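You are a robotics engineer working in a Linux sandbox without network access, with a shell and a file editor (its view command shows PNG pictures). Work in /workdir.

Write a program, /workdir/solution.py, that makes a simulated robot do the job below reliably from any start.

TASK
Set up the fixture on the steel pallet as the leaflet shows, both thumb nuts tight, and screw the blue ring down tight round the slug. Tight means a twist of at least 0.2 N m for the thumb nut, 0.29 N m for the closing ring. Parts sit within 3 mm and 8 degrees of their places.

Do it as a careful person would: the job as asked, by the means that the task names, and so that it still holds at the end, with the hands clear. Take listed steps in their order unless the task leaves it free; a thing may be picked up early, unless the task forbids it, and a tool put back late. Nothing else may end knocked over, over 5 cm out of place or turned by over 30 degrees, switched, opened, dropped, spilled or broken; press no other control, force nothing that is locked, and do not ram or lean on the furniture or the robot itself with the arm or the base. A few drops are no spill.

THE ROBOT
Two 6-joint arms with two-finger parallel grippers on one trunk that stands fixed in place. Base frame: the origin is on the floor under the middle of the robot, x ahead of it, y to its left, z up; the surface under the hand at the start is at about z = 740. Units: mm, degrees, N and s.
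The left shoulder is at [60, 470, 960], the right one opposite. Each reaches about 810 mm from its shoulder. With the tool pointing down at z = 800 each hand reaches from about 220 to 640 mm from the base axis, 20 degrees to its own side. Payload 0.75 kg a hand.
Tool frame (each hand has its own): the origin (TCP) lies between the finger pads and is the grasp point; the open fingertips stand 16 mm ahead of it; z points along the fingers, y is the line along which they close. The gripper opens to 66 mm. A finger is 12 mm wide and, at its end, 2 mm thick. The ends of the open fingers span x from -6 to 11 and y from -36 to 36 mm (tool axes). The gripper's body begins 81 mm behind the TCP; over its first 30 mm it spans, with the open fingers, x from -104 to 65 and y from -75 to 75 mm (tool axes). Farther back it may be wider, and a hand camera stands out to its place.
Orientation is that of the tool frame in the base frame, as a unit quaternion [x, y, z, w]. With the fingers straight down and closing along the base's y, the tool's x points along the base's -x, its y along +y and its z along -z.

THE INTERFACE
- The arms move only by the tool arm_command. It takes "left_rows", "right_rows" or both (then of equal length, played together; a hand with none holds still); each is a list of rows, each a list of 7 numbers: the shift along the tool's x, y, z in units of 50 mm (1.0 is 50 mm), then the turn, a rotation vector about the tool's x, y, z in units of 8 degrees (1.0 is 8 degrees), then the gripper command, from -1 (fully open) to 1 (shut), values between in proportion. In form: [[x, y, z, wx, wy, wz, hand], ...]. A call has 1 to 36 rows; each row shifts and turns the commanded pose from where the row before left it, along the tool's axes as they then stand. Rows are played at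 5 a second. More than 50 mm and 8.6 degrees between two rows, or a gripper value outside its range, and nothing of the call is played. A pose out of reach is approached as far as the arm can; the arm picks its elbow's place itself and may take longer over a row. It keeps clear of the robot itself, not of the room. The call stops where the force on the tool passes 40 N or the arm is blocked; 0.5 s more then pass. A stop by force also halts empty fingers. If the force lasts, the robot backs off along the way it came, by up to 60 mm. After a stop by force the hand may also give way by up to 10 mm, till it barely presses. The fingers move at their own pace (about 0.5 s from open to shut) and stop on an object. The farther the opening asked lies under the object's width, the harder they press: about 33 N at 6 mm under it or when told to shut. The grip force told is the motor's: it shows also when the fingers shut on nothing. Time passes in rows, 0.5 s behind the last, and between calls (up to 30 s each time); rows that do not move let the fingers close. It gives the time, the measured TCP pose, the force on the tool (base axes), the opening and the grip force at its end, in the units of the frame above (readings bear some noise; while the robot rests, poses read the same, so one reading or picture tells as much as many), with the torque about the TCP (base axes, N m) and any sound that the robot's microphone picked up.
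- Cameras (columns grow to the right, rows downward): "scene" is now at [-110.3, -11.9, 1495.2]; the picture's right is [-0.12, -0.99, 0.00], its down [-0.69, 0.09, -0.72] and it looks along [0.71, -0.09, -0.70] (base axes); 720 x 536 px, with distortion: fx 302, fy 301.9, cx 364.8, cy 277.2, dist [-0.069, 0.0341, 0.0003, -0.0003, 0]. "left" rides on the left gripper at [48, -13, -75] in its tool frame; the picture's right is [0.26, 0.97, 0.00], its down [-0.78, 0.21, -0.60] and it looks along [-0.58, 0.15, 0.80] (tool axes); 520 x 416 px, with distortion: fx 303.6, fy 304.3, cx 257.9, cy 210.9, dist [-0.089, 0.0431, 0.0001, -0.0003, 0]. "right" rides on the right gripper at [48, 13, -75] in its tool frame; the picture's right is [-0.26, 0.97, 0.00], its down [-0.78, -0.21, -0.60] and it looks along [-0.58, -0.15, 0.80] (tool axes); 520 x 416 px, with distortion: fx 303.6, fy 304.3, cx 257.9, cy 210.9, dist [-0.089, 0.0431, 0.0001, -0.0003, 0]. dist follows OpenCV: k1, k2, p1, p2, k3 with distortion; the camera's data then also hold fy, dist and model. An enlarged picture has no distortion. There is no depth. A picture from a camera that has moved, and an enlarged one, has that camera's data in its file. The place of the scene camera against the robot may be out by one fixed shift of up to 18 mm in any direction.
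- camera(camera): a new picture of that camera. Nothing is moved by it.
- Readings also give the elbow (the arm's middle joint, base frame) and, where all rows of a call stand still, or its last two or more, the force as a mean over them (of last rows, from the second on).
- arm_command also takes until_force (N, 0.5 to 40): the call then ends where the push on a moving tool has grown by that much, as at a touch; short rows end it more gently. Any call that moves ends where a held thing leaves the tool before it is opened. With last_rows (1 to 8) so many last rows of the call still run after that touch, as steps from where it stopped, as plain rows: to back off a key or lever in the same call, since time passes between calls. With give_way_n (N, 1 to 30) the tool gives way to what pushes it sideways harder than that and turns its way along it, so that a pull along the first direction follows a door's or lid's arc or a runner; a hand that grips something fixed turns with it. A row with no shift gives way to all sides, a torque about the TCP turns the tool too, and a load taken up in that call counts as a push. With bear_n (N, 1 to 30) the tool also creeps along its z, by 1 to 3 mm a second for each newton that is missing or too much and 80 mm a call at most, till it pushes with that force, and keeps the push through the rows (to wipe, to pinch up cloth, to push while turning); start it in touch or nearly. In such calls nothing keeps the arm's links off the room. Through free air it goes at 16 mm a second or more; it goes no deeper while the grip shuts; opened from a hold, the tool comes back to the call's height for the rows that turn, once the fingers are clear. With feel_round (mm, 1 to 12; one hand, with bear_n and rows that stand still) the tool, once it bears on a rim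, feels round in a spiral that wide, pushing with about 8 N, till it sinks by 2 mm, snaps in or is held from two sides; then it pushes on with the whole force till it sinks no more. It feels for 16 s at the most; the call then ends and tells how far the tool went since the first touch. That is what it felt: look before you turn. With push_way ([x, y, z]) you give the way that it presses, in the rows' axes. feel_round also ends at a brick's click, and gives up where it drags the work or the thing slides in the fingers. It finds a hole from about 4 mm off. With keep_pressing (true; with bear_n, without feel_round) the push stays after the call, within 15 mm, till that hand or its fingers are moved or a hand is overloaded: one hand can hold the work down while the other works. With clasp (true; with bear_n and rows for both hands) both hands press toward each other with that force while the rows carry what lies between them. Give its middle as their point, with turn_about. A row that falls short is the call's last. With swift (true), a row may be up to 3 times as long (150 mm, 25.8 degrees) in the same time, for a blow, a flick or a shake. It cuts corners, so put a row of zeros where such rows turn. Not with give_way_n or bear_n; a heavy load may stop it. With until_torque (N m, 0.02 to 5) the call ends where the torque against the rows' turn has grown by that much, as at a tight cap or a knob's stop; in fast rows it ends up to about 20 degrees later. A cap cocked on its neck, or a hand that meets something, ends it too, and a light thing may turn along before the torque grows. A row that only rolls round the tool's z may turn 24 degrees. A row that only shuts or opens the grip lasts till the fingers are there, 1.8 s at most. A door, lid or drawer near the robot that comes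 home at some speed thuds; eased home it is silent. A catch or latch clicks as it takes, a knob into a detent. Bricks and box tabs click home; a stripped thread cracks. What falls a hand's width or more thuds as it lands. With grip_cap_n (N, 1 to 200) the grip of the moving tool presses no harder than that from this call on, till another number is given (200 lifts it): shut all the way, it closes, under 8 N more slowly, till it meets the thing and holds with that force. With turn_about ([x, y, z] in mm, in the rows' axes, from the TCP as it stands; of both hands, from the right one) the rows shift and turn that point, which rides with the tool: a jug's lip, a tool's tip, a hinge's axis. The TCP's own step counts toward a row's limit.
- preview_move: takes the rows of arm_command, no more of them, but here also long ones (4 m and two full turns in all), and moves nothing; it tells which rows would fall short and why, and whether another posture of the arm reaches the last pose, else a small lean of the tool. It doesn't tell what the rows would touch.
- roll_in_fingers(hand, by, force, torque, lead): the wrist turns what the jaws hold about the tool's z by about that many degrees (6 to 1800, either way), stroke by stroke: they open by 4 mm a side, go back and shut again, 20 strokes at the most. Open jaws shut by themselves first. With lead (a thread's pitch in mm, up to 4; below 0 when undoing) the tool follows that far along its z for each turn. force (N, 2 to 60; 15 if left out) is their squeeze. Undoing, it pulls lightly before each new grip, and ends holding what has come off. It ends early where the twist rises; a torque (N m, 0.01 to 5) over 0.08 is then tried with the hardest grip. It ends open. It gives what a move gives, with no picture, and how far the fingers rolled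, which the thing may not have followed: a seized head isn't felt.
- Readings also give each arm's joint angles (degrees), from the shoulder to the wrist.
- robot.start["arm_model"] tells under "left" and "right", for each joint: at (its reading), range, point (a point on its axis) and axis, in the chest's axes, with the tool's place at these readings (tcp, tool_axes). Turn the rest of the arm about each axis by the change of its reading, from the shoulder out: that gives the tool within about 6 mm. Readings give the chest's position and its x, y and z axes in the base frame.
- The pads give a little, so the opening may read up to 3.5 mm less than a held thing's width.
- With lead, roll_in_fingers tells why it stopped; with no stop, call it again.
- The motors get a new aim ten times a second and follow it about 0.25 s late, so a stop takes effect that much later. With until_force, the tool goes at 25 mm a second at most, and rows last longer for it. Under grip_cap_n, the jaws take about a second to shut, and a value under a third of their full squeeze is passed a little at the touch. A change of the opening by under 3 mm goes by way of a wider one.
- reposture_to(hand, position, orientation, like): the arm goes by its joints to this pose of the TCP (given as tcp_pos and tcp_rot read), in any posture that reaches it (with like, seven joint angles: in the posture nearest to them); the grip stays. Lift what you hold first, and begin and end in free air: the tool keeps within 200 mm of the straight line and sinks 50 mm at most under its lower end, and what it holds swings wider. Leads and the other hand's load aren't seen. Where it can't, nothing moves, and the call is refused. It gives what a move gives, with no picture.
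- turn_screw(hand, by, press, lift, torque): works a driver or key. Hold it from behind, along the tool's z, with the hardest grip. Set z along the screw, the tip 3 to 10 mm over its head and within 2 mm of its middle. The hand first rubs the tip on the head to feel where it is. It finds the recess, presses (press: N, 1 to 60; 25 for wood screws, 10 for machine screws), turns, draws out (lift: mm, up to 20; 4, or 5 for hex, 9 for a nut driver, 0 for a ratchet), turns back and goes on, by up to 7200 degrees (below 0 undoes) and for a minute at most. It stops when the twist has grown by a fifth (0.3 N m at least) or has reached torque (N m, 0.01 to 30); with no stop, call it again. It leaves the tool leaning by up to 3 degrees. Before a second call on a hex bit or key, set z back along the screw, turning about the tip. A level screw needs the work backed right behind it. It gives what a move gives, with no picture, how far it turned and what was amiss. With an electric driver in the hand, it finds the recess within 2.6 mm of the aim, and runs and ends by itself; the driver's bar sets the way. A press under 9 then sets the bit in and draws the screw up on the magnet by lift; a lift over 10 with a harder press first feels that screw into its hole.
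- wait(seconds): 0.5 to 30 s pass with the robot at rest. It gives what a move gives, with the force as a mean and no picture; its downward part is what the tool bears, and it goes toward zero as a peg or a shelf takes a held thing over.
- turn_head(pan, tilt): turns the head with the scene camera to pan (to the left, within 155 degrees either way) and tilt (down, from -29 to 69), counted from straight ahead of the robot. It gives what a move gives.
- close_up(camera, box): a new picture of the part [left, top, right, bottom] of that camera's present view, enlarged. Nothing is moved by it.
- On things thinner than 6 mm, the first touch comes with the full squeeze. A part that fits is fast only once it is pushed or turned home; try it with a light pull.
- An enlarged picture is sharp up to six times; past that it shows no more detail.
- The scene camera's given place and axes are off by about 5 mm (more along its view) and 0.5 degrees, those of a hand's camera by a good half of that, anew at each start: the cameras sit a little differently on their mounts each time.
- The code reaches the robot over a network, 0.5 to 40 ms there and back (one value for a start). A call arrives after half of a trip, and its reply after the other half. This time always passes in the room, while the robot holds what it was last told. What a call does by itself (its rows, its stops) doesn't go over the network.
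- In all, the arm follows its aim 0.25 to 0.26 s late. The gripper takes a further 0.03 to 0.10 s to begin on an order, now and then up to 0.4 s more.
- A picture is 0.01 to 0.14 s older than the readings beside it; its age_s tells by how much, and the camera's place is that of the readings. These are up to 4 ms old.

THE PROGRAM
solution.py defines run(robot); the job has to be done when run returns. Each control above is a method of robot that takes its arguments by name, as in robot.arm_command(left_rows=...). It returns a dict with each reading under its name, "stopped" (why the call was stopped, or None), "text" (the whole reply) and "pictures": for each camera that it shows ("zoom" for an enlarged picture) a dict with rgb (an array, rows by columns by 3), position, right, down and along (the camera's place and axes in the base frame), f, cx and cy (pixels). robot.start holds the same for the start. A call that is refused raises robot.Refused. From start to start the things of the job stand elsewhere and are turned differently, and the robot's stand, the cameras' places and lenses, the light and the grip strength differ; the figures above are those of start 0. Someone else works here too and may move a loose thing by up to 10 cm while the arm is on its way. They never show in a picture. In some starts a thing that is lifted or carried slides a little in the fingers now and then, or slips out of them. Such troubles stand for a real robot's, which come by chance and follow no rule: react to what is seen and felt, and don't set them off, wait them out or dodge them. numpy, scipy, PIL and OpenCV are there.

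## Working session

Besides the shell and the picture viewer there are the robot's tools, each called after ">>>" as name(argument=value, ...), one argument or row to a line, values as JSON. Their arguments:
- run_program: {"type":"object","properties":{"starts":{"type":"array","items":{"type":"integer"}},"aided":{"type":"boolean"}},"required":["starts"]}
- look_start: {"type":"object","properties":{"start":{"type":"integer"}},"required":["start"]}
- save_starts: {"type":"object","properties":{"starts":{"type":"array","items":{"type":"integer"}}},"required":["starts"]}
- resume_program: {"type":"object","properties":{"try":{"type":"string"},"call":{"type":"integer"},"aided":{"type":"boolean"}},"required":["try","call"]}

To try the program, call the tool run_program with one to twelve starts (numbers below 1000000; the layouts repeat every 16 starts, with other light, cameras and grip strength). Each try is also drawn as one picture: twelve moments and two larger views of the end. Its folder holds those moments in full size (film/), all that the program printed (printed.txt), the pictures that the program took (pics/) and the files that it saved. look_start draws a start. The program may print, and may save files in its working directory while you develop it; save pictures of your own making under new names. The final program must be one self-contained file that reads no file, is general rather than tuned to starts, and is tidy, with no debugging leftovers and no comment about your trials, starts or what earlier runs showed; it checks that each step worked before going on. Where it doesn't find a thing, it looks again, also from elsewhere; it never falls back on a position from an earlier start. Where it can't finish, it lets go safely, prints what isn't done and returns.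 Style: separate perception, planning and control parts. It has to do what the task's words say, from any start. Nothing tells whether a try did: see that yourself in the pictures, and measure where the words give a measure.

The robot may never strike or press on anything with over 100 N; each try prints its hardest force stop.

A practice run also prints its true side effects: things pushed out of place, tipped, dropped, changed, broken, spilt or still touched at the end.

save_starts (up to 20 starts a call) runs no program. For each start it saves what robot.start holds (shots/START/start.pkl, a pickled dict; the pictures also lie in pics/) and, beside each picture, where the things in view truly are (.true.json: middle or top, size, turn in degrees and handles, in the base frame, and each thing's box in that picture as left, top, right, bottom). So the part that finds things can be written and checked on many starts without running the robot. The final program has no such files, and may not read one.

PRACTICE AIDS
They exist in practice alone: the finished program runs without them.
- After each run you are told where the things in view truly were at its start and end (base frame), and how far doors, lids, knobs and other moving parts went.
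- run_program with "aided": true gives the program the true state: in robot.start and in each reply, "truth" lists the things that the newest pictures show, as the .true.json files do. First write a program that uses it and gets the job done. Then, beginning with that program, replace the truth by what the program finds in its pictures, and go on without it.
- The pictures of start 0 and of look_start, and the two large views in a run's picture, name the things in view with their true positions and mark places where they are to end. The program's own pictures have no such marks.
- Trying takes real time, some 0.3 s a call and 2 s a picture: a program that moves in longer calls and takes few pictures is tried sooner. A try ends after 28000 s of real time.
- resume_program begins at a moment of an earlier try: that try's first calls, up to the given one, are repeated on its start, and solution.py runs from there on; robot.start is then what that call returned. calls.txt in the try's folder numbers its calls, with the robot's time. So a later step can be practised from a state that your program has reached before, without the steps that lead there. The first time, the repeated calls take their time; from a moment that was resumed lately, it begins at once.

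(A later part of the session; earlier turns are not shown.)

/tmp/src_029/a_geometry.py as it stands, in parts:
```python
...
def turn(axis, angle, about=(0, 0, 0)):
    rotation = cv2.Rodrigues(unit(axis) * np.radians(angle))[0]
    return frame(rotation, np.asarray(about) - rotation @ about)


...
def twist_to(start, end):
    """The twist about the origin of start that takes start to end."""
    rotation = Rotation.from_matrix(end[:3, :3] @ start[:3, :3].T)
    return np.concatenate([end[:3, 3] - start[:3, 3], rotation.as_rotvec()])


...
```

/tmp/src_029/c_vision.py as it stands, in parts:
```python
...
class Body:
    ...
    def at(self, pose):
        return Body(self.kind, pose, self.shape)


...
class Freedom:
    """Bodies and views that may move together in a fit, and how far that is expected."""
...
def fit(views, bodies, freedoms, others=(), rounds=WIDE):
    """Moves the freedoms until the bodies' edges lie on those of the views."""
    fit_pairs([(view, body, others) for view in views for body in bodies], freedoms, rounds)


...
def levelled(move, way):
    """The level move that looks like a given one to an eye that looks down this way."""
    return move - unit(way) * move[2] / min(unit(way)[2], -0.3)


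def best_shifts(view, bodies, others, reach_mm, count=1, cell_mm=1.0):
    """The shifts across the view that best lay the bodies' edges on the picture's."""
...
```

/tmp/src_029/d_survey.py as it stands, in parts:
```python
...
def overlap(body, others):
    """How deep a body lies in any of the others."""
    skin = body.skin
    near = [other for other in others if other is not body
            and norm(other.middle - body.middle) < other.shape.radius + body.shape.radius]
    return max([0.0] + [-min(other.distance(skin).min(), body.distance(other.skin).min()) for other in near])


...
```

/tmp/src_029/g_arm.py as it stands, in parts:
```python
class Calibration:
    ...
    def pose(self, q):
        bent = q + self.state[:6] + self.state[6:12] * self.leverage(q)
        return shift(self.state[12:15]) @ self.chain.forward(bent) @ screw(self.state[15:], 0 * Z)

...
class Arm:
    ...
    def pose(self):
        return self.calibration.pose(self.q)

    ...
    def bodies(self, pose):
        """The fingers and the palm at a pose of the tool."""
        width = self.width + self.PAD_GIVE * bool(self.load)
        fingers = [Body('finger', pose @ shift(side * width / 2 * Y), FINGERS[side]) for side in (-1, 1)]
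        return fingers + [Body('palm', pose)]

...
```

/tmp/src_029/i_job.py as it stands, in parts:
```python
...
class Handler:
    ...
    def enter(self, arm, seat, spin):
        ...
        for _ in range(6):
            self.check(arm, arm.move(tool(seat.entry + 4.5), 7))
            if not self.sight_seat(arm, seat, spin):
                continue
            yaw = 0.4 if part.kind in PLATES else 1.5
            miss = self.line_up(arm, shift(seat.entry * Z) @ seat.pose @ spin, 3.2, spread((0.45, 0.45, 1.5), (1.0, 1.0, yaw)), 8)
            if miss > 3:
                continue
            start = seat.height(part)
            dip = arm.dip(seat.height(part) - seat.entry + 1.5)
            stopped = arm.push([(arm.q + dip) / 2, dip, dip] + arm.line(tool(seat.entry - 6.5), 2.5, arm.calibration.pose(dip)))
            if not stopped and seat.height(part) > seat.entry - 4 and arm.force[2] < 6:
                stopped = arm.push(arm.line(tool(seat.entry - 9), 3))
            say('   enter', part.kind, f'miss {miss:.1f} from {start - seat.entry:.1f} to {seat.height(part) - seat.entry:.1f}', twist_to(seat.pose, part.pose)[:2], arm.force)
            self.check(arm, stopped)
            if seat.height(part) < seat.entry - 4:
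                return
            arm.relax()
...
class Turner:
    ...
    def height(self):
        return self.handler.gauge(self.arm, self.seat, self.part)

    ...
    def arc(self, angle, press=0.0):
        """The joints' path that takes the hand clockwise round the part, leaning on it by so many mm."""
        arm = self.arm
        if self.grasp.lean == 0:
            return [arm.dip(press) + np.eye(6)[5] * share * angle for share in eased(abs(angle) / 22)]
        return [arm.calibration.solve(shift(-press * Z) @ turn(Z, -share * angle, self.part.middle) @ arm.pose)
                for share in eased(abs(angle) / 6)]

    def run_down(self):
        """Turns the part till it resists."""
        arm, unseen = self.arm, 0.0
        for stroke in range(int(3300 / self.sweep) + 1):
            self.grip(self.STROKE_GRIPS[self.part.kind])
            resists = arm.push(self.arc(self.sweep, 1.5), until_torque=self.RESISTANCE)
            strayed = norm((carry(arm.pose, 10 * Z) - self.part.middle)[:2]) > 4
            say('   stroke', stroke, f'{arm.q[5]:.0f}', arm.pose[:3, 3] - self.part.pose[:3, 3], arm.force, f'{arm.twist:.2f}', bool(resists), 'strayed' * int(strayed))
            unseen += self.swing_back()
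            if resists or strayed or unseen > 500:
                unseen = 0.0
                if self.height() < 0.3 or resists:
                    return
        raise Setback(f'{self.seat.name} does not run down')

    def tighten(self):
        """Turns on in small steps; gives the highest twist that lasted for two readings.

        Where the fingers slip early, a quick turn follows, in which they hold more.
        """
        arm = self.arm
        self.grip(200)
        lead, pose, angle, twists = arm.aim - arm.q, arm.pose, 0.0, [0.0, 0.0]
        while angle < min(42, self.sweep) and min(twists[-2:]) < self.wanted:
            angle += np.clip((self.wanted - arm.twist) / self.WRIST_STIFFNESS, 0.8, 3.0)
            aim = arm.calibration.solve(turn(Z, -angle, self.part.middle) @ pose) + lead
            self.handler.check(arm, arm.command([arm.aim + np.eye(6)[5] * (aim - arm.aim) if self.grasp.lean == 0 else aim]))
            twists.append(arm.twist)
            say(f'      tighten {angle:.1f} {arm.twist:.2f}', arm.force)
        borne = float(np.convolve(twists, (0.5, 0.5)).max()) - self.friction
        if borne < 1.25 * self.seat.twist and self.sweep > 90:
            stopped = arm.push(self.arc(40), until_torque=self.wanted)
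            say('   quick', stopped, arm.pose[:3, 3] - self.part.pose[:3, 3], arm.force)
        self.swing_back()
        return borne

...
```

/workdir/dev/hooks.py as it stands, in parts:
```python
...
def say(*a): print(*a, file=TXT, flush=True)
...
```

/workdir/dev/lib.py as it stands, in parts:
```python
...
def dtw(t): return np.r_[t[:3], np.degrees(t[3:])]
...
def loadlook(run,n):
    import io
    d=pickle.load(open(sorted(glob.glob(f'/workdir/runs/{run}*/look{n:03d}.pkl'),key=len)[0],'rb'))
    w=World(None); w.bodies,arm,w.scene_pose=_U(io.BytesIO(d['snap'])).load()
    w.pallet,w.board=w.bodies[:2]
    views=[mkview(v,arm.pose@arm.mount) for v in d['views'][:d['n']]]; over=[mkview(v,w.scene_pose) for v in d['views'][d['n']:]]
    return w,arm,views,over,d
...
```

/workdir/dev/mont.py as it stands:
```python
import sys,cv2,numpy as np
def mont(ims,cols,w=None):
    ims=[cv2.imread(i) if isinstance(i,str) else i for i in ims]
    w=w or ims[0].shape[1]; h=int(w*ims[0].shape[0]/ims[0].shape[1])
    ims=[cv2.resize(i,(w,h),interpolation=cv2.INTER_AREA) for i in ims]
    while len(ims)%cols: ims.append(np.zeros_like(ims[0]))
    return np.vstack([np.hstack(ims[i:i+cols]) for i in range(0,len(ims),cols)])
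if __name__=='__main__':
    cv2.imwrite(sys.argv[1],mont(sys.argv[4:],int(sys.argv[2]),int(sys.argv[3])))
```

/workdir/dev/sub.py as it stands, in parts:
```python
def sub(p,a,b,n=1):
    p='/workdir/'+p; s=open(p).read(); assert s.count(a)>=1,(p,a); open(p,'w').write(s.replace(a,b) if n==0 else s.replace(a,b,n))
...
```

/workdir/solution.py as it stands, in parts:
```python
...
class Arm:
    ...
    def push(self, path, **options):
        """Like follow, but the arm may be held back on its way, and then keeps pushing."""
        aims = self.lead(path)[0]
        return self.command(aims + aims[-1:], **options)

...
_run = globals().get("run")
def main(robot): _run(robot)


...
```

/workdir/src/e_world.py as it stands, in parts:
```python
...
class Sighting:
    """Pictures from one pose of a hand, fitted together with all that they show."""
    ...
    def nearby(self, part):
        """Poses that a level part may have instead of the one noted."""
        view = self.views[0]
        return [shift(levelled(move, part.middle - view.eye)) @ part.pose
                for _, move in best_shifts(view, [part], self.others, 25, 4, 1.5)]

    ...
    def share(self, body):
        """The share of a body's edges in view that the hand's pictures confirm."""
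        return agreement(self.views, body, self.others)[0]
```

>>> run_program(
  starts=[66,77,68,72,64,67,69,70],
  aided=true,
)

```text
start 66: the program ran to its end; ended at 1069 s after 681 calls; force stops 0; side effects: none; picture: runs/029_start66/film.png
truly, at the start (base frame, mm): dowel pin middle [347.0, -24.0, 778.0], turned 150.0 degrees; dowel pin middle [380.0, -202.0, 778.0], turned 134.0 degrees; riser plate middle [450.0, 164.0, 765.0], turned -78.0 degrees; chuck body middle [582.0, 219.0, 776.0], turned 178.0 degrees; soft jaw middle [450.0, -185.0, 777.0], turned -90.0 degrees; soft jaw middle [450.0, -260.0, 777.0], turned -90.0 degrees; slim aluminium slug middle [411.0, -353.0, 752.0], turned 0.0 degrees; thumb nut middle [333.0, -337.0, 748.0], turned -134.0 degrees; thumb nut middle [622.0, -308.0, 751.0], turned -49.0 degrees; closing ring middle [315.0, -172.0, 773.0], turned -107.0 degrees; steel pallet middle [450.0, -50.0, 792.0], turned -90.0 degrees; fixture kit board middle [460.0, -50.0, 759.0], turned -90.0 degrees; knurled collet nut middle [540.0, 330.0, 752.0], turned 90.0 degrees; fixture leaflet middle [767.0, -55.0, 873.0], turned -96.0 degrees
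truly, at the end (base frame, mm): dowel pin middle [449.0, -89.0, 784.0], turned 179.0 degrees; dowel pin middle [450.0, -13.0, 784.0], turned 166.0 degrees; riser plate middle [450.0, -51.0, 787.0], turned -90.0 degrees; chuck body middle [450.0, -52.0, 812.0], turned 90.0 degrees; soft jaw middle [440.0, -51.0, 825.0], turned 90.0 degrees; soft jaw middle [460.0, -51.0, 825.0], turned -92.0 degrees; slim aluminium slug middle [450.0, -51.0, 835.0], turned 163.0 degrees; thumb nut middle [449.0, -113.0, 814.0], turned 148.0 degrees; thumb nut middle [450.0, 11.0, 814.0], turned -125.0 degrees; closing ring middle [450.0, -52.0, 833.0], turned -122.0 degrees; white banded end mill middle [559.0, 399.0, 781.0], turned -90.0 degrees; yellow collet middle [559.0, 451.0, 760.0], turned -90.0 degrees; knurled collet nut middle [540.0, 330.0, 752.0], turned 90.0 degrees; yellow banded spot drill middle [607.0, 399.0, 781.0], turned -90.0 degrees; blue collet middle [607.0, 451.0, 760.0], turned -90.0 degrees; knurled collet nut middle [606.0, 330.0, 752.0], turned 90.0 degrees
The fixture is set up, and both nuts and the ring are tight.
real 1079 cpu 121

start 77: the program ran to its end; ended at 893 s after 652 calls; force stops 0; side effects: none; picture: runs/029_start77/film.png
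truly, at the start (base frame, mm): dowel pin middle [289.0, 188.0, 778.0], turned -116.0 degrees; dowel pin middle [322.0, 50.0, 778.0], turned 175.0 degrees; riser plate middle [395.0, 235.0, 765.0], turned -90.0 degrees; chuck body middle [510.0, 288.0, 776.0], turned 51.0 degrees; soft jaw middle [400.0, -85.0, 777.0], turned -90.0 degrees; soft jaw middle [400.0, -160.0, 777.0], turned -90.0 degrees; slim aluminium slug middle [475.0, -146.0, 787.0], turned -75.0 degrees; thumb nut middle [573.0, 63.0, 751.0], turned 36.0 degrees; thumb nut middle [536.0, -39.0, 766.0], turned 35.0 degrees; closing ring middle [263.0, -225.0, 765.0], turned 102.0 degrees; steel pallet middle [400.0, 50.0, 792.0], turned -90.0 degrees; fixture kit board middle [410.0, 50.0, 759.0], turned -90.0 degrees; knurled collet nut middle [490.0, 430.0, 752.0], turned 90.0 degrees; knurled collet nut middle [556.0, 430.0, 752.0], turned 90.0 degrees; white banded end mill middle [509.0, 499.0, 781.0], turned -90.0 degrees; yellow banded spot drill middle [557.0, 499.0, 781.0], turned -90.0 degrees
truly, at the end (base frame, mm): dowel pin middle [400.0, 12.0, 784.0], turned -169.0 degrees; dowel pin middle [400.0, 88.0, 784.0], turned 146.0 degrees; riser plate middle [400.0, 50.0, 787.0], turned -90.0 degrees; chuck body middle [400.0, 50.0, 812.0], turned 90.0 degrees; slim aluminium slug middle [400.0, 51.0, 835.0], turned -56.0 degrees; thumb nut middle [400.0, 113.0, 814.0], turned -177.0 degrees; thumb nut middle [399.0, -11.0, 814.0], turned -131.0 degrees; closing ring middle [400.0, 50.0, 833.0], turned 147.0 degrees; white banded end mill middle [509.0, 499.0, 781.0], turned -90.0 degrees; knurled collet nut middle [490.0, 430.0, 752.0], turned 90.0 degrees; yellow collet middle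 [509.0, 551.0, 760.0], turned -90.0 degrees; yellow banded spot drill middle [557.0, 499.0, 781.0], turned -90.0 degrees; blue collet middle [557.0, 551.0, 760.0], turned -90.0 degrees; knurled collet nut middle [556.0, 430.0, 752.0], turned 90.0 degrees; red banded ball mill middle [605.0, 499.0, 781.0], turned -90.0 degrees; red collet middle [605.0, 551.0, 760.0], turned -90.0 degrees
Trying again, because the ring slipped out of the fingers.
The fixture is set up, and both nuts and the ring are tight.
real 963 cpu 133

start 68: the program ran to its end; ended at 1170 s after 727 calls; force stops 0; side effects: none; picture: runs/029_start68/film.png
truly, at the start (base frame, mm): dowel pin middle [412.0, 249.0, 778.0], turned 80.0 degrees; dowel pin middle [333.0, 281.0, 778.0], turned 109.0 degrees; riser plate middle [507.0, 227.0, 765.0], turned -84.0 degrees; chuck body middle [635.0, 161.0, 768.0], turned 94.0 degrees; soft jaw middle [450.0, -85.0, 777.0], turned -90.0 degrees; soft jaw middle [450.0, -160.0, 777.0], turned -90.0 degrees; slim aluminium slug middle [397.0, 165.0, 787.0], turned -135.0 degrees; thumb nut middle [605.0, -49.0, 766.0], turned 146.0 degrees; thumb nut middle [446.0, -240.0, 748.0], turned -163.0 degrees; closing ring middle [529.0, -202.0, 773.0], turned -160.0 degrees; knurled collet nut middle [540.0, 430.0, 752.0], turned 90.0 degrees; white banded end mill middle [559.0, 499.0, 781.0], turned -90.0 degrees; steel pallet middle [450.0, 50.0, 792.0], turned -90.0 degrees; knurled collet nut middle [606.0, 430.0, 752.0], turned 90.0 degrees; fixture kit board middle [460.0, 50.0, 759.0], turned -90.0 degrees; yellow banded spot drill middle [607.0, 499.0, 781.0], turned -90.0 degrees
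truly, at the end (base frame, mm): dowel pin middle [450.0, 88.0, 784.0], turned 20.0 degrees; dowel pin middle [449.0, 12.0, 784.0], turned 52.0 degrees; riser plate middle [449.0, 50.0, 787.0], turned -91.0 degrees; chuck body middle [449.0, 50.0, 812.0], turned 89.0 degrees; slim aluminium slug middle [449.0, 50.0, 835.0], turned -137.0 degrees; thumb nut middle [450.0, 112.0, 814.0], turned 155.0 degrees; thumb nut middle [449.0, -12.0, 814.0], turned 146.0 degrees; closing ring middle [449.0, 50.0, 833.0], turned -130.0 degrees; white banded end mill middle [559.0, 499.0, 781.0], turned -90.0 degrees; knurled collet nut middle [540.0, 430.0, 752.0], turned 90.0 degrees; yellow collet middle [559.0, 551.0, 760.0], turned -90.0 degrees; yellow banded spot drill middle [607.0, 499.0, 781.0], turned -90.0 degrees; knurled collet nut middle [606.0, 430.0, 752.0], turned 90.0 degrees; blue collet middle [607.0, 551.0, 760.0], turned -90.0 degrees; red banded ball mill middle [655.0, 499.0, 781.0], turned -90.0 degrees; red collet middle [655.0, 551.0, 760.0], turned -90.0 degrees
Trying again, because the chuck is not where it was.
The fixture is set up, and both nuts and the ring are tight.
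real 1205 cpu 137

start 72: the program ran to its end; ended at 955 s after 655 calls; force stops 0; side effects: none; picture: runs/029_start72/film.png
truly, at the start (base frame, mm): dowel pin middle [365.0, -55.0, 778.0], turned -90.0 degrees; dowel pin middle [567.0, -119.0, 778.0], turned -92.0 degrees; riser plate middle [380.0, 180.0, 760.0], turned -180.0 degrees; chuck body middle [619.0, 98.0, 774.0], turned 104.0 degrees; soft jaw middle [450.0, -235.0, 777.0], turned -90.0 degrees; soft jaw middle [450.0, -310.0, 777.0], turned -90.0 degrees; slim aluminium slug middle [262.0, -270.0, 752.0], turned -90.0 degrees; thumb nut middle [434.0, 43.0, 766.0], turned 103.0 degrees; thumb nut middle [532.0, -172.0, 766.0], turned -19.0 degrees; closing ring middle [400.0, -275.0, 773.0], turned 180.0 degrees; steel pallet middle [450.0, -100.0, 792.0], turned -90.0 degrees; fixture kit board middle [460.0, -100.0, 759.0], turned -90.0 degrees; knurled collet nut middle [540.0, 280.0, 752.0], turned 90.0 degrees; fixture leaflet middle [791.0, -209.0, 873.0], turned -92.0 degrees; white banded end mill middle [559.0, 349.0, 781.0], turned -90.0 degrees; knurled collet nut middle [606.0, 280.0, 752.0], turned 90.0 degrees
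truly, at the end (base frame, mm): dowel pin middle [450.0, -62.0, 784.0], turned -58.0 degrees; dowel pin middle [450.0, -138.0, 784.0], turned -34.0 degrees; riser plate middle [449.0, -101.0, 787.0], turned 90.0 degrees; chuck body middle [450.0, -100.0, 812.0], turned 90.0 degrees; soft jaw middle [460.0, -100.0, 825.0], turned -89.0 degrees; slim aluminium slug middle [451.0, -100.0, 835.0], turned -84.0 degrees; thumb nut middle [449.0, -38.0, 814.0], turned 78.0 degrees; thumb nut middle [449.0, -162.0, 814.0], turned -40.0 degrees; closing ring middle [450.0, -100.0, 833.0], turned 179.0 degrees; white banded end mill middle [559.0, 349.0, 781.0], turned -90.0 degrees; yellow collet middle [559.0, 401.0, 760.0], turned -90.0 degrees; yellow banded spot drill middle [607.0, 349.0, 781.0], turned -90.0 degrees; blue collet middle [607.0, 401.0, 760.0], turned -90.0 degrees; knurled collet nut middle [540.0, 280.0, 752.0], turned 90.0 degrees; red collet middle [655.0, 401.0, 760.0], turned -90.0 degrees; red banded ball mill middle [655.0, 349.0, 781.0], turned -90.0 degrees
Trying again, because the riser is too heavy for the arm there.
Trying again, because the chuck is too heavy for the arm there.
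Trying again, because the chuck is not where it was.
The fixture is set up, and both nuts and the ring are tight.
real 1039 cpu 159

start 64: the program ran to its end; ended at 796 s after 537 calls; force stops 0; side effects: none; picture: runs/029_start64/film.png
truly, at the start (base frame, mm): dowel pin middle [330.0, -83.0, 778.0], turned 179.0 degrees; dowel pin middle [284.0, 174.0, 778.0], turned 12.0 degrees; riser plate middle [395.0, 135.0, 765.0], turned -90.0 degrees; chuck body middle [541.0, 228.0, 775.0], turned -93.0 degrees; soft jaw middle [400.0, -185.0, 777.0], turned -90.0 degrees; soft jaw middle [400.0, -260.0, 777.0], turned -90.0 degrees; slim aluminium slug middle [534.0, -77.0, 787.0], turned 17.0 degrees; thumb nut middle [533.0, -345.0, 748.0], turned 95.0 degrees; thumb nut middle [487.0, -65.0, 766.0], turned 14.0 degrees; closing ring middle [445.0, -339.0, 765.0], turned 173.0 degrees; steel pallet middle [400.0, -50.0, 792.0], turned -90.0 degrees; fixture kit board middle [410.0, -50.0, 759.0], turned -90.0 degrees; knurled collet nut middle [490.0, 330.0, 752.0], turned 90.0 degrees; white banded end mill middle [509.0, 399.0, 781.0], turned -90.0 degrees; knurled collet nut middle [556.0, 330.0, 752.0], turned 90.0 degrees; yellow banded spot drill middle [557.0, 399.0, 781.0], turned -90.0 degrees
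truly, at the end (base frame, mm): dowel pin middle [400.0, -88.0, 784.0], turned -147.0 degrees; dowel pin middle [400.0, -12.0, 784.0], turned -79.0 degrees; riser plate middle [400.0, -51.0, 787.0], turned -90.0 degrees; chuck body middle [400.0, -50.0, 812.0], turned 90.0 degrees; soft jaw middle [410.0, -50.0, 825.0], turned -90.0 degrees; slim aluminium slug middle [400.0, -50.0, 835.0], turned 19.0 degrees; thumb nut middle [400.0, -112.0, 814.0], turned 48.0 degrees; thumb nut middle [400.0, 12.0, 814.0], turned 20.0 degrees; closing ring middle [400.0, -50.0, 833.0], turned -93.0 degrees; white banded end mill middle [509.0, 399.0, 781.0], turned -90.0 degrees; yellow collet middle [509.0, 451.0, 760.0], turned -90.0 degrees; yellow banded spot drill middle [557.0, 399.0, 781.0], turned -90.0 degrees; knurled collet nut middle [490.0, 330.0, 752.0], turned 90.0 degrees; blue collet middle [557.0, 451.0, 760.0], turned -90.0 degrees; red banded ball mill middle [605.0, 399.0, 781.0], turned -90.0 degrees; knurled collet nut middle [556.0, 330.0, 752.0], turned 90.0 degrees
The fixture is set up, and both nuts and the ring are tight.
real 870 cpu 103

start 67: the program ran to its end; ended at 892 s after 615 calls; force stops 0; side effects: none; picture: runs/029_start67/film.png
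truly, at the start (base frame, mm): dowel pin middle [308.0, 190.0, 778.0], turned 180.0 degrees; dowel pin middle [443.0, -64.0, 778.0], turned 172.0 degrees; riser plate middle [409.0, 323.0, 765.0], turned -99.0 degrees; chuck body middle [555.0, 125.0, 776.0], turned -80.0 degrees; soft jaw middle [400.0, -85.0, 777.0], turned -90.0 degrees; soft jaw middle [400.0, -160.0, 777.0], turned -90.0 degrees; slim aluminium slug middle [295.0, 109.0, 787.0], turned -136.0 degrees; thumb nut middle [536.0, -202.0, 766.0], turned 107.0 degrees; thumb nut middle [452.0, -105.0, 766.0], turned 51.0 degrees; closing ring middle [294.0, 3.0, 773.0], turned -180.0 degrees; steel pallet middle [400.0, 50.0, 792.0], turned -90.0 degrees; fixture kit board middle [410.0, 50.0, 759.0], turned -90.0 degrees; knurled collet nut middle [490.0, 430.0, 752.0], turned 90.0 degrees; knurled collet nut middle [556.0, 430.0, 752.0], turned 90.0 degrees; white banded end mill middle [509.0, 499.0, 781.0], turned -90.0 degrees; yellow banded spot drill middle [557.0, 499.0, 781.0], turned -90.0 degrees
truly, at the end (base frame, mm): dowel pin middle [400.0, 89.0, 784.0], turned 134.0 degrees; dowel pin middle [400.0, 13.0, 784.0], turned -147.0 degrees; riser plate middle [400.0, 51.0, 787.0], turned 90.0 degrees; chuck body middle [401.0, 50.0, 812.0], turned -90.0 degrees; slim aluminium slug middle [401.0, 50.0, 835.0], turned -121.0 degrees; thumb nut middle [400.0, 113.0, 814.0], turned 115.0 degrees; thumb nut middle [399.0, -11.0, 814.0], turned 16.0 degrees; closing ring middle [401.0, 50.0, 833.0], turned 162.0 degrees; white banded end mill middle [509.0, 499.0, 781.0], turned -90.0 degrees; knurled collet nut middle [490.0, 430.0, 752.0], turned 90.0 degrees; yellow collet middle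 [509.0, 551.0, 760.0], turned -90.0 degrees; yellow banded spot drill middle [557.0, 499.0, 781.0], turned -90.0 degrees; knurled collet nut middle [556.0, 430.0, 752.0], turned 90.0 degrees; blue collet middle [557.0, 551.0, 760.0], turned -90.0 degrees; red banded ball mill middle [605.0, 499.0, 781.0], turned -90.0 degrees; red collet middle [605.0, 551.0, 760.0], turned -90.0 degrees
The fixture is set up, and both nuts and the ring are tight.
real 1002 cpu 112

start 69: the program ran to its end; ended at 831 s after 603 calls; force stops 0; side effects: none; picture: runs/029_start69/film.png
truly, at the start (base frame, mm): dowel pin middle [362.0, 30.0, 778.0], turned -169.0 degrees; dowel pin middle [417.0, -46.0, 778.0], turned 78.0 degrees; riser plate middle [445.0, 285.0, 765.0], turned -90.0 degrees; chuck body middle [577.0, 253.0, 776.0], turned 85.0 degrees; soft jaw middle [450.0, -35.0, 777.0], turned -90.0 degrees; soft jaw middle [450.0, -110.0, 777.0], turned -90.0 degrees; slim aluminium slug middle [399.0, -142.0, 787.0], turned -51.0 degrees; thumb nut middle [299.0, -103.0, 752.0], turned 42.0 degrees; thumb nut middle [518.0, -152.0, 766.0], turned -25.0 degrees; closing ring middle [608.0, 111.0, 773.0], turned 152.0 degrees; steel pallet middle [450.0, 100.0, 792.0], turned -90.0 degrees; fixture kit board middle [460.0, 100.0, 759.0], turned -90.0 degrees; knurled collet nut middle [540.0, 480.0, 752.0], turned 90.0 degrees
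truly, at the end (base frame, mm): dowel pin middle [450.0, 63.0, 784.0], turned 161.0 degrees; dowel pin middle [450.0, 139.0, 784.0], turned 46.0 degrees; riser plate middle [450.0, 101.0, 787.0], turned -90.0 degrees; chuck body middle [450.0, 100.0, 812.0], turned 90.0 degrees; soft jaw middle [460.0, 100.0, 825.0], turned -90.0 degrees; soft jaw middle [440.0, 100.0, 825.0], turned 90.0 degrees; slim aluminium slug middle [450.0, 100.0, 835.0], turned -10.0 degrees; thumb nut middle [450.0, 163.0, 814.0], turned -6.0 degrees; thumb nut middle [449.0, 39.0, 814.0], turned -32.0 degrees; closing ring middle [450.0, 100.0, 833.0], turned 123.0 degrees; white banded end mill middle [559.0, 549.0, 781.0], turned -90.0 degrees; knurled collet nut middle [540.0, 480.0, 752.0], turned 90.0 degrees; yellow collet middle [559.0, 601.0, 760.0], turned -90.0 degrees; yellow banded spot drill middle [607.0, 549.0, 781.0], turned -90.0 degrees; knurled collet nut middle [606.0, 480.0, 752.0], turned 90.0 degrees; blue collet middle [607.0, 601.0, 760.0], turned -90.0 degrees
The fixture is set up, and both nuts and the ring are tight.
real 903 cpu 109

start 70: the program ran to its end; ended at 798 s after 581 calls; force stops 0; side effects: none; picture: runs/029_start70/film.png
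truly, at the start (base frame, mm): dowel pin middle [286.0, 112.0, 778.0], turned 42.0 degrees; dowel pin middle [304.0, 58.0, 778.0], turned 28.0 degrees; riser plate middle [395.0, 135.0, 765.0], turned -90.0 degrees; chuck body middle [550.0, 54.0, 776.0], turned 78.0 degrees; soft jaw middle [400.0, -185.0, 777.0], turned -90.0 degrees; soft jaw middle [400.0, -260.0, 777.0], turned -90.0 degrees; slim aluminium slug middle [577.0, -174.0, 769.0], turned -46.0 degrees; thumb nut middle [304.0, -135.0, 766.0], turned 148.0 degrees; thumb nut middle [337.0, -307.0, 766.0], turned -104.0 degrees; closing ring middle [576.0, -75.0, 767.0], turned 103.0 degrees; steel pallet middle [400.0, -50.0, 792.0], turned -90.0 degrees; fixture kit board middle [410.0, -50.0, 759.0], turned -90.0 degrees; knurled collet nut middle [490.0, 330.0, 752.0], turned 90.0 degrees; knurled collet nut middle [556.0, 330.0, 752.0], turned 90.0 degrees; white banded end mill middle [509.0, 399.0, 781.0], turned -90.0 degrees; yellow banded spot drill middle [557.0, 399.0, 781.0], turned -90.0 degrees
truly, at the end (base frame, mm): dowel pin middle [400.0, -88.0, 784.0], turned 73.0 degrees; dowel pin middle [400.0, -12.0, 784.0], turned 56.0 degrees; riser plate middle [399.0, -51.0, 787.0], turned 90.0 degrees; chuck body middle [400.0, -51.0, 812.0], turned 90.0 degrees; soft jaw middle [390.0, -51.0, 825.0], turned 90.0 degrees; soft jaw middle [410.0, -50.0, 825.0], turned -90.0 degrees; slim aluminium slug middle [400.0, -50.0, 835.0], turned -30.0 degrees; thumb nut middle [399.0, -112.0, 814.0], turned 112.0 degrees; thumb nut middle [400.0, 12.0, 814.0], turned -110.0 degrees; closing ring middle [400.0, -51.0, 833.0], turned -159.0 degrees; white banded end mill middle [509.0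, 399.0, 781.0], turned -90.0 degrees; yellow collet middle [509.0, 451.0, 760.0], turned -90.0 degrees; yellow banded spot drill middle [557.0, 399.0, 781.0], turned -90.0 degrees; knurled collet nut middle [490.0, 330.0, 752.0], turned 90.0 degrees; blue collet middle [557.0, 451.0, 760.0], turned -90.0 degrees; red banded ball mill middle [605.0, 399.0, 781.0], turned -90.0 degrees
The fixture is set up, and both nuts and the ring are tight.
real 897 cpu 103
```

```bash
cd /workdir && python3 dev/sum.py 029
```

```text
== 029_start64
pin. pin. riser. chuck. nut. (right 0 305.0) T0.32 nut. (left 0 300.0) T0.33 jaw. jaw. slug. ring. (right 0 300.0) T0.60
   tilts []
== 029_start66
pin. pin. riser. chuck. nut. (right 0 300.0) T0.31 nut> nut nut nut. (left -10 130.0) T0.27 jaw. jaw. slug> slug. ring. (right 0 300.0) T0.45
   tilts [('thumb nut', 49, 823.0)]
== 029_start67
pin. pin.. riser. chuck. nut. (left 0 300.0) T0.33 nut> nut. (left 0 305.0) T0.34 jaw. jaw> jaw. slug. ring. (left 0 300.0) T0.60
   tilts []
== 029_start68
pin. pin. riser. chuck> chuck [the chuck is not where it was] chuck. nut.. (right -5 115.0) T0.31 nut. (left 0 305.0) T0.36 jaw> jaw. jaw> jaw... slug. ring. (left 0 300.0) T0.58
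   tilts []
== 029_start69
pin. pin. riser. chuck. nut. (left 0 300.0) T0.28 nut. (left 0 305.0) T0.27 jaw> jaw. jaw. slug> slug. ring. (left 0 300.0) T0.46
   tilts []
== 029_start70
pin. pin. riser. chuck. nut. (right 0 305.0) T0.32 nut. (left 0 300.0) T0.29 jaw. jaw. slug. ring ring. (right 0 300.0) T0.44
   tilts []
== 029_start72
pin. pin. riser> riser [the riser is too heavy for the arm there] riser. chuck> [the chuck is too heavy for the arm there] chuck> chuck> chuck> chuck [the chuck is not where it was] chuck. nut. (right 0 300.0) T0.36 nut. (right 0 300.0) T0.34 jaw. jaw. slug> slug. ring. (right 0 300.0) T0.46
   tilts []
== 029_start77
pin. pin. riser. chuck. nut. (left 0 300.0) T0.29 nut> nut> nut. (left 0 300.0) T0.32 jaw> jaw. jaw> jaw. slug. ring [the ring slipped out of the fingers] ring. (left 0 300.0) T0.50
   tilts []
```

View /workdir/runs/029_start66/film.png

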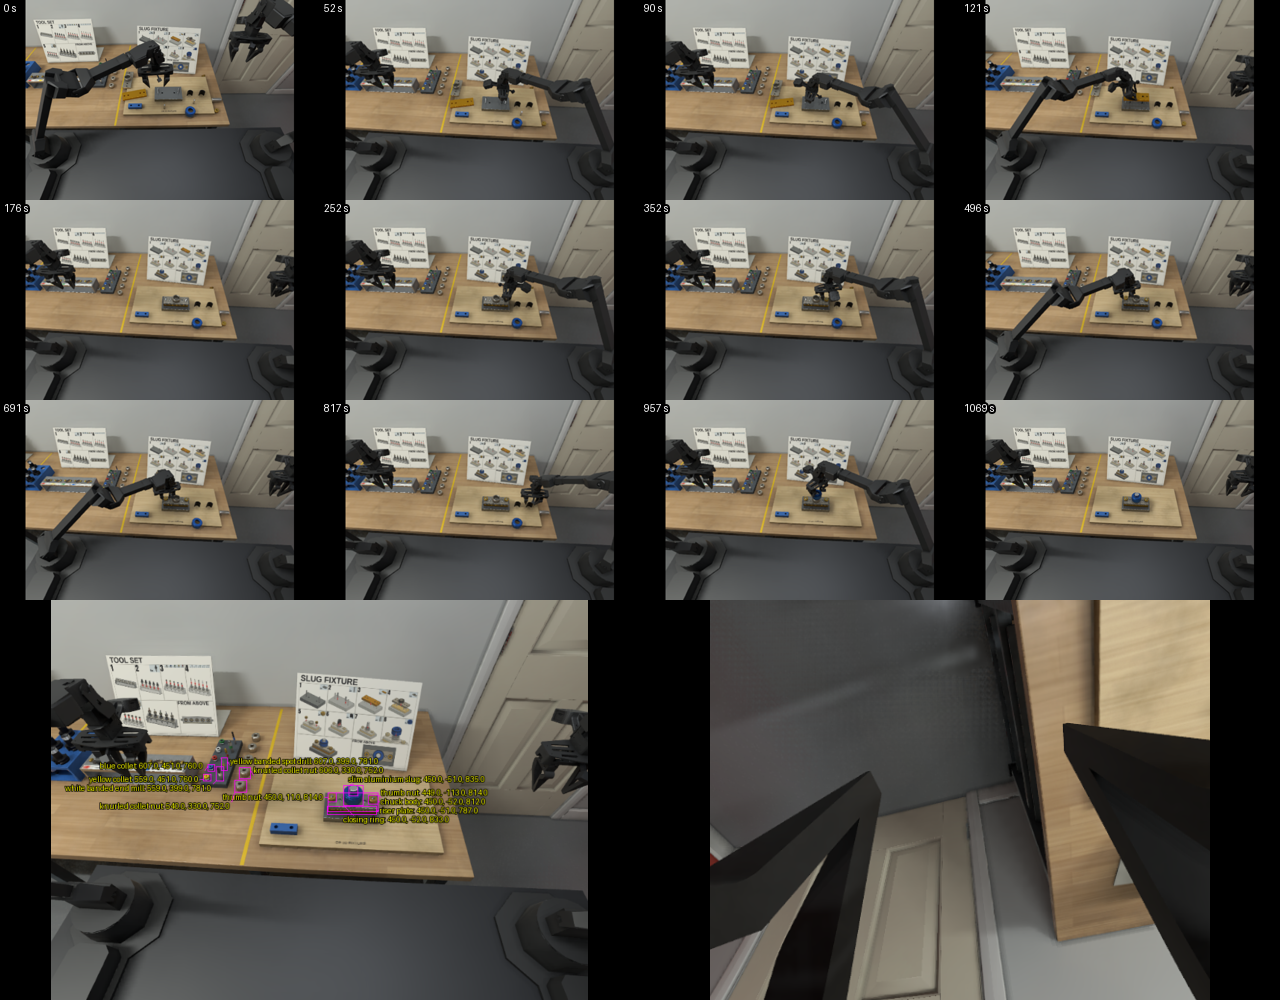

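```bash
cd /workdir && python3 - <<'E'
import sys; sys.path.insert(0,'dev')
from sub import *
sub('src/i_job.py','''            start = seat.height(part)
''','''            start = seat.height(part)  # dev
''')
sub('src/i_job.py','''        for stroke in range(int(3300''','''        for _ in range(int(3300''')
sub('src/i_job.py','''say('   stroke', stroke, ''','''say('   stroke', ''')
sub('src/i_job.py','''            stopped = arm.push(self.arc(40), until_torque=self.wanted)
            say('   quick', stopped, ''','''            arm.push(self.arc(40), until_torque=self.wanted)
            say('   quick', arm.link.reading['stopped'], ''')
E
cat > dev/build.py <<'E'
import sys,glob,time
src=''.join(open(f).read() for f in sorted(glob.glob('/workdir/src/[a-z]_*.py')))
if len(sys.argv)>1:
    src="import os\nos.environ['OPENBLAS_NUM_THREADS']='1'\n"+src+'\n_run = globals().get("run")\ndef main(robot): _run(robot)\n'+open('/workdir/dev/hooks.py').read()+''.join(open(f'/workdir/dev/{a}.py').read() for a in sys.argv[1:] if a!='-')
    open('/workdir/dev/_built.py','w').write(src)
    src=f"# practice build {time.time():.0f}\nexec(compile(open('/workdir/dev/_built.py').read(), '/workdir/dev/_built.py', 'exec'))\n"
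else:
    src=''.join(l for l in src.splitlines(True) if not l.lstrip().startswith('say(') and not l.rstrip().endswith('# dev'))
open('/workdir/solution.py','w').write(src)
E
python3 dev/build.py && grep -n "say\|# dev" solution.py; python3 -c "import solution"; sed -n 1,60p src/a_geometry.py
```

```text
5:job itself. Lengths are in mm, angles in degrees unless a name says otherwise.
"""Builds the slug fixture on the steel pallet with two soft arms.

The file has five parts: geometry (poses and part models), perception (fitting the
models to pictures), control (driving the arms), planning (grasps and paths) and the
job itself. Lengths are in mm, angles in degrees unless a name says otherwise.
"""
import functools
import itertools

import cv2
import numpy as np
from scipy.spatial import ConvexHull
from scipy.spatial.transform import Rotation


class Setback(Exception):
    """A step did not work."""


# =====================================================================================
# GEOMETRY
# =====================================================================================

X, Y, Z = np.eye(3)


def unit(v):
    v = np.asarray(v, float)
    return v / np.maximum(np.linalg.norm(v, axis=-1, keepdims=True), 1e-12)


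def norm(v):
    return float(np.linalg.norm(v))


def frame(rotation=None, origin=(0, 0, 0)):
    pose = np.eye(4)
    if rotation is not None:
        pose[:3, :3] = rotation
    pose[:3, 3] = origin
    return pose


def shift(x, y=None, z=None):
    return frame(origin=x if y is None else (x, y, z))


def turn(axis, angle, about=(0, 0, 0)):
    rotation = cv2.Rodrigues(unit(axis) * np.radians(angle))[0]
    return frame(rotation, np.asarray(about) - rotation @ about)


def inverse(pose):
    return frame(pose[:3, :3].T, -pose[:3, :3].T @ pose[:3, 3])


def carry(pose, points):
    return np.asarray(points) @ pose[:3, :3].T + pose[:3, 3]
```

```bash
cd /workdir && grep -n "PLAN nut" -A4 runs/029_start66/log.txt | cut -c1-230 | sed -n 6,40p; echo; grep -n "PLAN chuck" -A6 runs/029_start68/log.txt | cut -c1-230 | head -40
```

```text
--
103:PLAN nut right cost 8.67 lean 55 depth 4 seat False [ 620.59 -306.97  751.21] [0.65 0.25 0.71] [ 358.79 -226.9   759.39] [-0.17  0.    0.98]
104-   look33 c273 t363 r d [ 0.4  1.2  0.   0.1 -0.1  0.1] q0.76 nut0.68 0.3s
105:PLAN nut right cost 6.25 lean 48 depth 4 seat True [ 621.49 -306.2   754.12] [0.63 0.28 0.72] [450.97  13.62 806.  ] [-0.  0.  1.]
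106-   look34 c279 t379 r d [-1.8 -0.6 -1.4 -0.3  0.2  0.2] q0.75 nut0.79 0.3s
107-   look35 c283 t385 r d [-0.  -0.4  0.2  0.  -0.  -0. ] q0.71 nut0.69 0.3s
108:PLAN nut right cost 4.91 lean 48 depth 4 seat True [ 622.07 -306.99  753.28] [0.64 0.26 0.72] [450.97  13.62 806.  ] [-0.  0.  1.]
109-   look36 c289 t402 r d [ 0.9  0.6  0.3  0.1 -0.3 -0. ] q0.78 nut0.83 0.4s
110:PLAN nut right cost 5.88 lean 48 depth 4 seat True [ 621.46 -306.78  753.22] [0.62 0.28 0.73] [450.97  13.62 806.  ] [-0.  0.  1.]
111-   look37 c295 t417 r d [-0.5 -0.   0.3 -0.1  0.   0.1] q0.77 nut0.75 0.4s
112-   look38 c299 t423 r d [-0.2 -0.2 -0.4  0.   0.   0. ] q0.77 nut0.86 0.3s
113-   look39 c313 t446 r d [ 0.2  0.1  1.6  0.4  0.  -0.2] q0.84 nut0.86 hold [ 3.5  0.2 -0.8 -0.2 -5.2 -0.3] 0.9s
114-   look40 c317 t450 r d [-0.   0.   0.4  0.1 -0.   0.1] q0.82 nut0.87 hold [ 0.1  0.  -0.1 -0.   0.1 -0.1] 0.6s

33:PLAN chuck left cost 6.81 lean -55 depth 7 seat False [623.45 170.3  768.47] [0.33 0.   0.94] [474.81 234.82 788.62] [ 0.43 -0.25  0.87]
34-   look16 c112 t144 l d [-0.7  0.3 -0.7  0.   0.1  0. ] q0.77 chuck0.80 0.5s
35-   look17 c116 t152 l d [ 0.  -0.1  0.1 -0.  -0.   0. ] q0.81 chuck0.81 0.4s
36-   look18 c124 t162 l d [ 0.2 -0.4 -0.1 -0.1 -0.   0. ] q0.89 chuck0.80 hold [-0.2  0.6 -0.  -0.2 -0.2  0.6] 0.5s
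37:PLAN chuck left cost 0.15 lean -5 depth 7 seat True [468.25 239.25 775.9 ] [0. 0. 1.] [439.91  58.02 794.  ] [-0. -0.  1.]
38-   look19 c133 t174 l d [-0.2  0.1  0.1  0.1  0.  -0. ] q0.36 chuck0.23![-9  0 -1]t0/0 0.3s
39-SETBACK the chuck is not where it was
40-SURVEY2 c141 7s pallet0.91 holder0.94 ring0.76 jaw0.86 nut0.76 chuck0.83 slug0.66 jaw0.84 nut0.76 missing []
41:PLAN chuck left cost 0.19 lean -5 depth 7 seat True [475.77 239.57 775.91] [-0. -0.  1.] [439.79  58.16 794.  ] [-0. -0.  1.]
42-   look20 c144 t192 l d [ 0.3  0.4  0.2 -0.  -0.2 -0. ] q0.78 chuck0.84 0.8s
43-   look21 c147 t196 l d [ 0.  -0.1 -0.2 -0.   0.  -0. ] q0.82 chuck0.86 0.3s
44-   look22 c158 t210 l d [-0.3 -0.2  0.2  0.1  0.   0. ] q0.77 chuck0.83 hold [-0.4  0.2  0.2  0.1  0.   0.1] 0.7s
45-   look23 c162 t212 l d [ 0.3  0.1  0.1  0.  -0.   0. ] q0.75 pallet0.88 riser0.94 chuck0.84 hold [ 0.  0. -0.  0.  0. -0.] 0.6s
46-   enter chuck miss 0.9 from 2.9 to -4.2 [ 0.65 -0.86] [-8.2  8.1 -3. ]
47-   CALL 171 arm_command {'until_force': 14} | t: 224.8 / left joints allow a turn about the tool's z of: [160.0, -190.0] / stopped in row 8 (left hand): the force on the tool changed by as much as was asked; the commanded pose 
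```

```bash
cd /workdir && cat dev/lib.py | sed -n 1,200p; cat dev/t30.py
```

```text
import glob,sys,pickle,json,time
sys.path.insert(0,'/workdir/dev')
for _f in sorted(glob.glob('/workdir/src/[a-z]_*.py')):
    exec(compile(open(_f).read(),_f,'exec'))
from mont import mont
np.set_printoptions(precision=2,suppress=True,linewidth=170)
def undist(p):
    if 'dist' not in p: return p
    K=np.array([[p['f'],0,p['cx']],[0,p['fy'],p['cy']],[0,0,1]]); K2=K.copy(); K2[1,1]=p['f']
    return dict(p,rgb=cv2.undistort(p['rgb'],K,np.array(p['dist']),None,K2))
def draw(view,bodies,others=None,k=1,img=None,col=None):
    im=cv2.resize(view.rgb[...,::-1],None,fx=k,fy=k,interpolation=cv2.INTER_CUBIC) if img is None else img
    for b in bodies:
        t=Trace(view,b,bodies if others is None else others)
        if not len(t): continue
        t.match(0.3,1.2)
        for p,s,o in zip(t.pixels,t.strength,t.offsets):
            cv2.circle(im,tuple(int(x) for x in ((p+.5)*k-.5)*16),16,col or ((0,255,0) if s>0.25 else (0,0,255)),-1,cv2.LINE_AA,4)
    return im
def loadlog(run): return pickle.load(open(glob.glob(f'/workdir/runs/{run}*/log.pkl')[0],'rb'))
def readpose(r,h): return frame(Rotation.from_quat(r[h+'_tcp_rot']).as_matrix(),r[h+'_tcp_pos'])
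def truth(s):
    th={}
    for c in ['scene','left','right']:
        for t in json.load(open(f'/workdir/shots/{s%16}/pics/000_{c}.true.json'))['things']: th[(t['name'],tuple(t['centre']))]=t
    return list(th.values())
def survey_views(s):
    L=pickle.load(open(glob.glob(f'/workdir/runs/00[56]_start{s}/log.pkl')[0],'rb'))
    return [View(r['pictures']['zoom']) for n,k,r in L if n=='close_up']

def dtw(t): return np.r_[t[:3], np.degrees(t[3:])]
def say(*a): print(*a)
class _Obj: pass
class _U(pickle.Unpickler):
    def persistent_load(s,p):
        if p[0]=='link': o=_Obj(); o.reading=json.loads(p[1]); return o
        return globals()[p[1]] if p[0]=='class' else SHAPES[p[1]]
def loadck(path): return _U(open(glob.glob('/workdir/runs/'+path)[0],'rb')).load()[0]
def mkview(v,pose):
    R=pose[:3,:3].T; return View(dict(rgb=cv2.imdecode(v[0],1),f=v[1],cx=v[2][0],cy=v[2][1],right=R[0],down=R[1],along=R[2],position=pose[:3,3]))
def loadlook(run,n):
    import io
    d=pickle.load(open(sorted(glob.glob(f'/workdir/runs/{run}*/look{n:03d}.pkl'),key=len)[0],'rb'))
    w=World(None); w.bodies,arm,w.scene_pose=_U(io.BytesIO(d['snap'])).load()
    w.pallet,w.board=w.bodies[:2]
    views=[mkview(v,arm.pose@arm.mount) for v in d['views'][:d['n']]]; over=[mkview(v,w.scene_pose) for v in d['views'][d['n']:]]
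    return w,arm,views,over,d
def show(s,path='/workdir/v/a.png'):
    ims=[draw(v,s.things+s.gripper[:2]+[s.arm.load]*bool(s.arm.load),s.others) for v in s.views+s.overhead]
    im=np.hstack([cv2.resize(i,(int(i.shape[1]*417/i.shape[0]),417),interpolation=cv2.INTER_AREA) for i in ims])
    if path: cv2.imwrite(path,im)
    return im
def loadsurvey(run,n):
    f,c,pose,bs,tr=pickle.load(open(glob.glob(f'/workdir/runs/{run}/survey{n}.pkl')[0],'rb'))
    R=pose[:3,:3].T; rgb=cv2.imread(glob.glob(f'/workdir/runs/{run}/survey{n}_raw.jpg')[0])[...,::-1].copy()
    return View(dict(rgb=rgb,f=f,cx=c[0],cy=c[1],right=R[0],down=R[1],along=R[2],position=pose[:3,3])),bs,tr
def desc(plan):
    if plan.arm is None: return 'NONE'
    ln=lambda p: angle_between((p@plan.grasp.pose)[:3,2],-Z); sl=lambda p: plan.arm.chain.slack(plan.arm.calibration.bare(p@plan.grasp.pose))
    return f'{plan.arm.side} cost {plan.cost:.1f} lean {plan.grasp.lean} depth {plan.grasp.depth} tool {ln(plan.start):.0f},{ln(plan.end):.0f} slack {sl(plan.start):.0f},{sl(plan.end):.0f} seat {bool(plan.seat)} end {plan.end[:3,3]} {plan.end[:3,2]}'
# replay confirm() on recorded looks of tilted suspects: t30.py [RUN n..]
from lib import *
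import re
TN = {'steel pallet':'pallet','dowel pin':'pin','riser plate':'riser','chuck body':'chuck','soft jaw':'jaw','slim aluminium slug':'slug','thumb nut':'nut','closing ring':'ring'}
def one(run,n,T,showit=False):
    w,arm,views,over,d=loadlook(run,n)
    if d['kw'].get('suspect') is None: return
    part=w.bodies[d['kw']['suspect']]
    if not part.tilted: return
    off=np.array([t for _,t in T if t['name']=='steel pallet'][0]['centre'])-w.pallet.middle
    ts=[t for k,t in T if abs(k-d['call'])<=2 and TN[t['name']]==part.kind]
    def err():
        if not ts: return ''
        t=min(ts,key=lambda t:norm(t['centre']-part.middle-off)); a=angle_between(part.axis,Z)
        return f"e{norm(part.middle+off-t['centre']):.1f} t{a:.0f}/{t['tilt']}"
    e0=err(); S=[]
    def look(arm,focus,zoom=2.2,overhead=False,suspect=None): S.append(Sighting(w,arm,views,over,suspect)); S.append(S[0].share(part)); return S[0]
    w.look=look; t=time.time()
    try: w.confirm(arm,part); r='ok'
    except Setback: r='REFUTED'
    print(run,n,part.kind,e0,f'{S[1]:.2f} ->',err(),f'{S[0].share(part):.2f}',r,f'{time.time()-t:.1f}s',flush=True)
    if showit: show(S[0])
if len(sys.argv)>2 and sys.argv[2].isdigit():
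    T=loadlog(sys.argv[1])['truth']
    for n in sys.argv[2:]: one(sys.argv[1],int(n),T,True)
else:
  for d in sorted(sum((glob.glob(f'/workdir/runs/{a}*/') for a in sys.argv[1:]),[])):
    run=d.split('/')[-2]; T=loadlog(run)['truth']
    for f in sorted(glob.glob(d+'look*.pkl')):
        if pickle.load(open(f,'rb'))['kw'].get('suspect') is not None: one(run,int(f[-7:-4]),T)
```

View /workdir/runs/029_start68/look019.jpg

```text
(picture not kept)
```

```bash
cd /workdir/dev && cat > t39.py <<'E'
from lib import *
run,n=sys.argv[1],int(sys.argv[2])
w,arm,views,over,d=loadlook(run,n); part=w.bodies[d['kw']['suspect']]; p0=part.pose.copy()
s=Sighting(w,arm,views,over,part); print('after refine',s.share(part),dtw(twist_to(p0,part.pose)))
for sc,mv in best_shifts(views[0],[part],s.others,25,4,1.5): print(sc,mv,levelled(mv,part.middle-views[0].eye))
start=part.pose
for p in s.nearby(part):
    part.pose=p; a=s.share(part); fit(views,[part],[Freedom([part],part.middle,part.sigma)],s.others); print(a,s.share(part),dtw(twist_to(p0,part.pose)),overlap(part,w.bodies))
part.pose=start
for yaw in (-8,-4,0,4,8):
    tr=part.at(turn(Z,yaw,part.middle)@part.pose)
    print(yaw,[(round(sc,2),levelled(mv,part.middle-views[0].eye)) for sc,mv in best_shifts(views[0],[tr],[b for b in s.others if b is not part],25,2,1.5)])
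E
python3 t39.py 029_start68 19
```

```text
after refine 0.24782272953081297 [-0.21  0.09 -0.   -0.02 -0.01 -0.67]
0.4104750122711181 [ 8.4  -1.43  3.95] [10.08 -2.38  0.  ]
0.3584235268977624 [3.28 1.25 1.13] [3.76 0.97 0.  ]
0.23208567469247435 [  5.39 -27.41  10.69] [  9.92 -29.97  -0.  ]
0.192198344062746 [10.12 23.27  2.53] [11.19 22.66  0.  ]
0.2875827526589069 0.490129045003985 [ 9.23  0.11  0.01  0.   -0.01 -2.02] 0.0
0.3132092845403445 0.36149853089472705 [ 4.    0.52  0.1  -0.09 -0.02 -0.46] 0.0
0.24743806202651994 0.2593875740453873 [  9.27 -30.46   0.01  -0.02  -0.01  -0.73] 9.197371482032011
0.2753825568046458 0.2952832728804229 [10.48 23.31 -0.02  0.01 -0.01 -1.93] 0.0
-8 [(0.43, array([ 3.12, -0.17,  0.  ])), (0.41, array([8.83, 1.3 , 0.  ]))]
-4 [(0.56, array([ 6.27, -0.35,  0.  ])), (0.24, array([  5.4 , -28.99,   0.  ]))]
0 [(0.41, array([10.08, -2.38,  0.  ])), (0.36, array([3.76, 0.97, 0.  ]))]
4 [(0.31, array([1.87, 0.48, 0.  ])), (0.3, array([11.98, -1.91,  0.  ]))]
8 [(0.26, array([8.15, 0.1 , 0.  ])), (0.24, array([0., 0., 0.]))]
```

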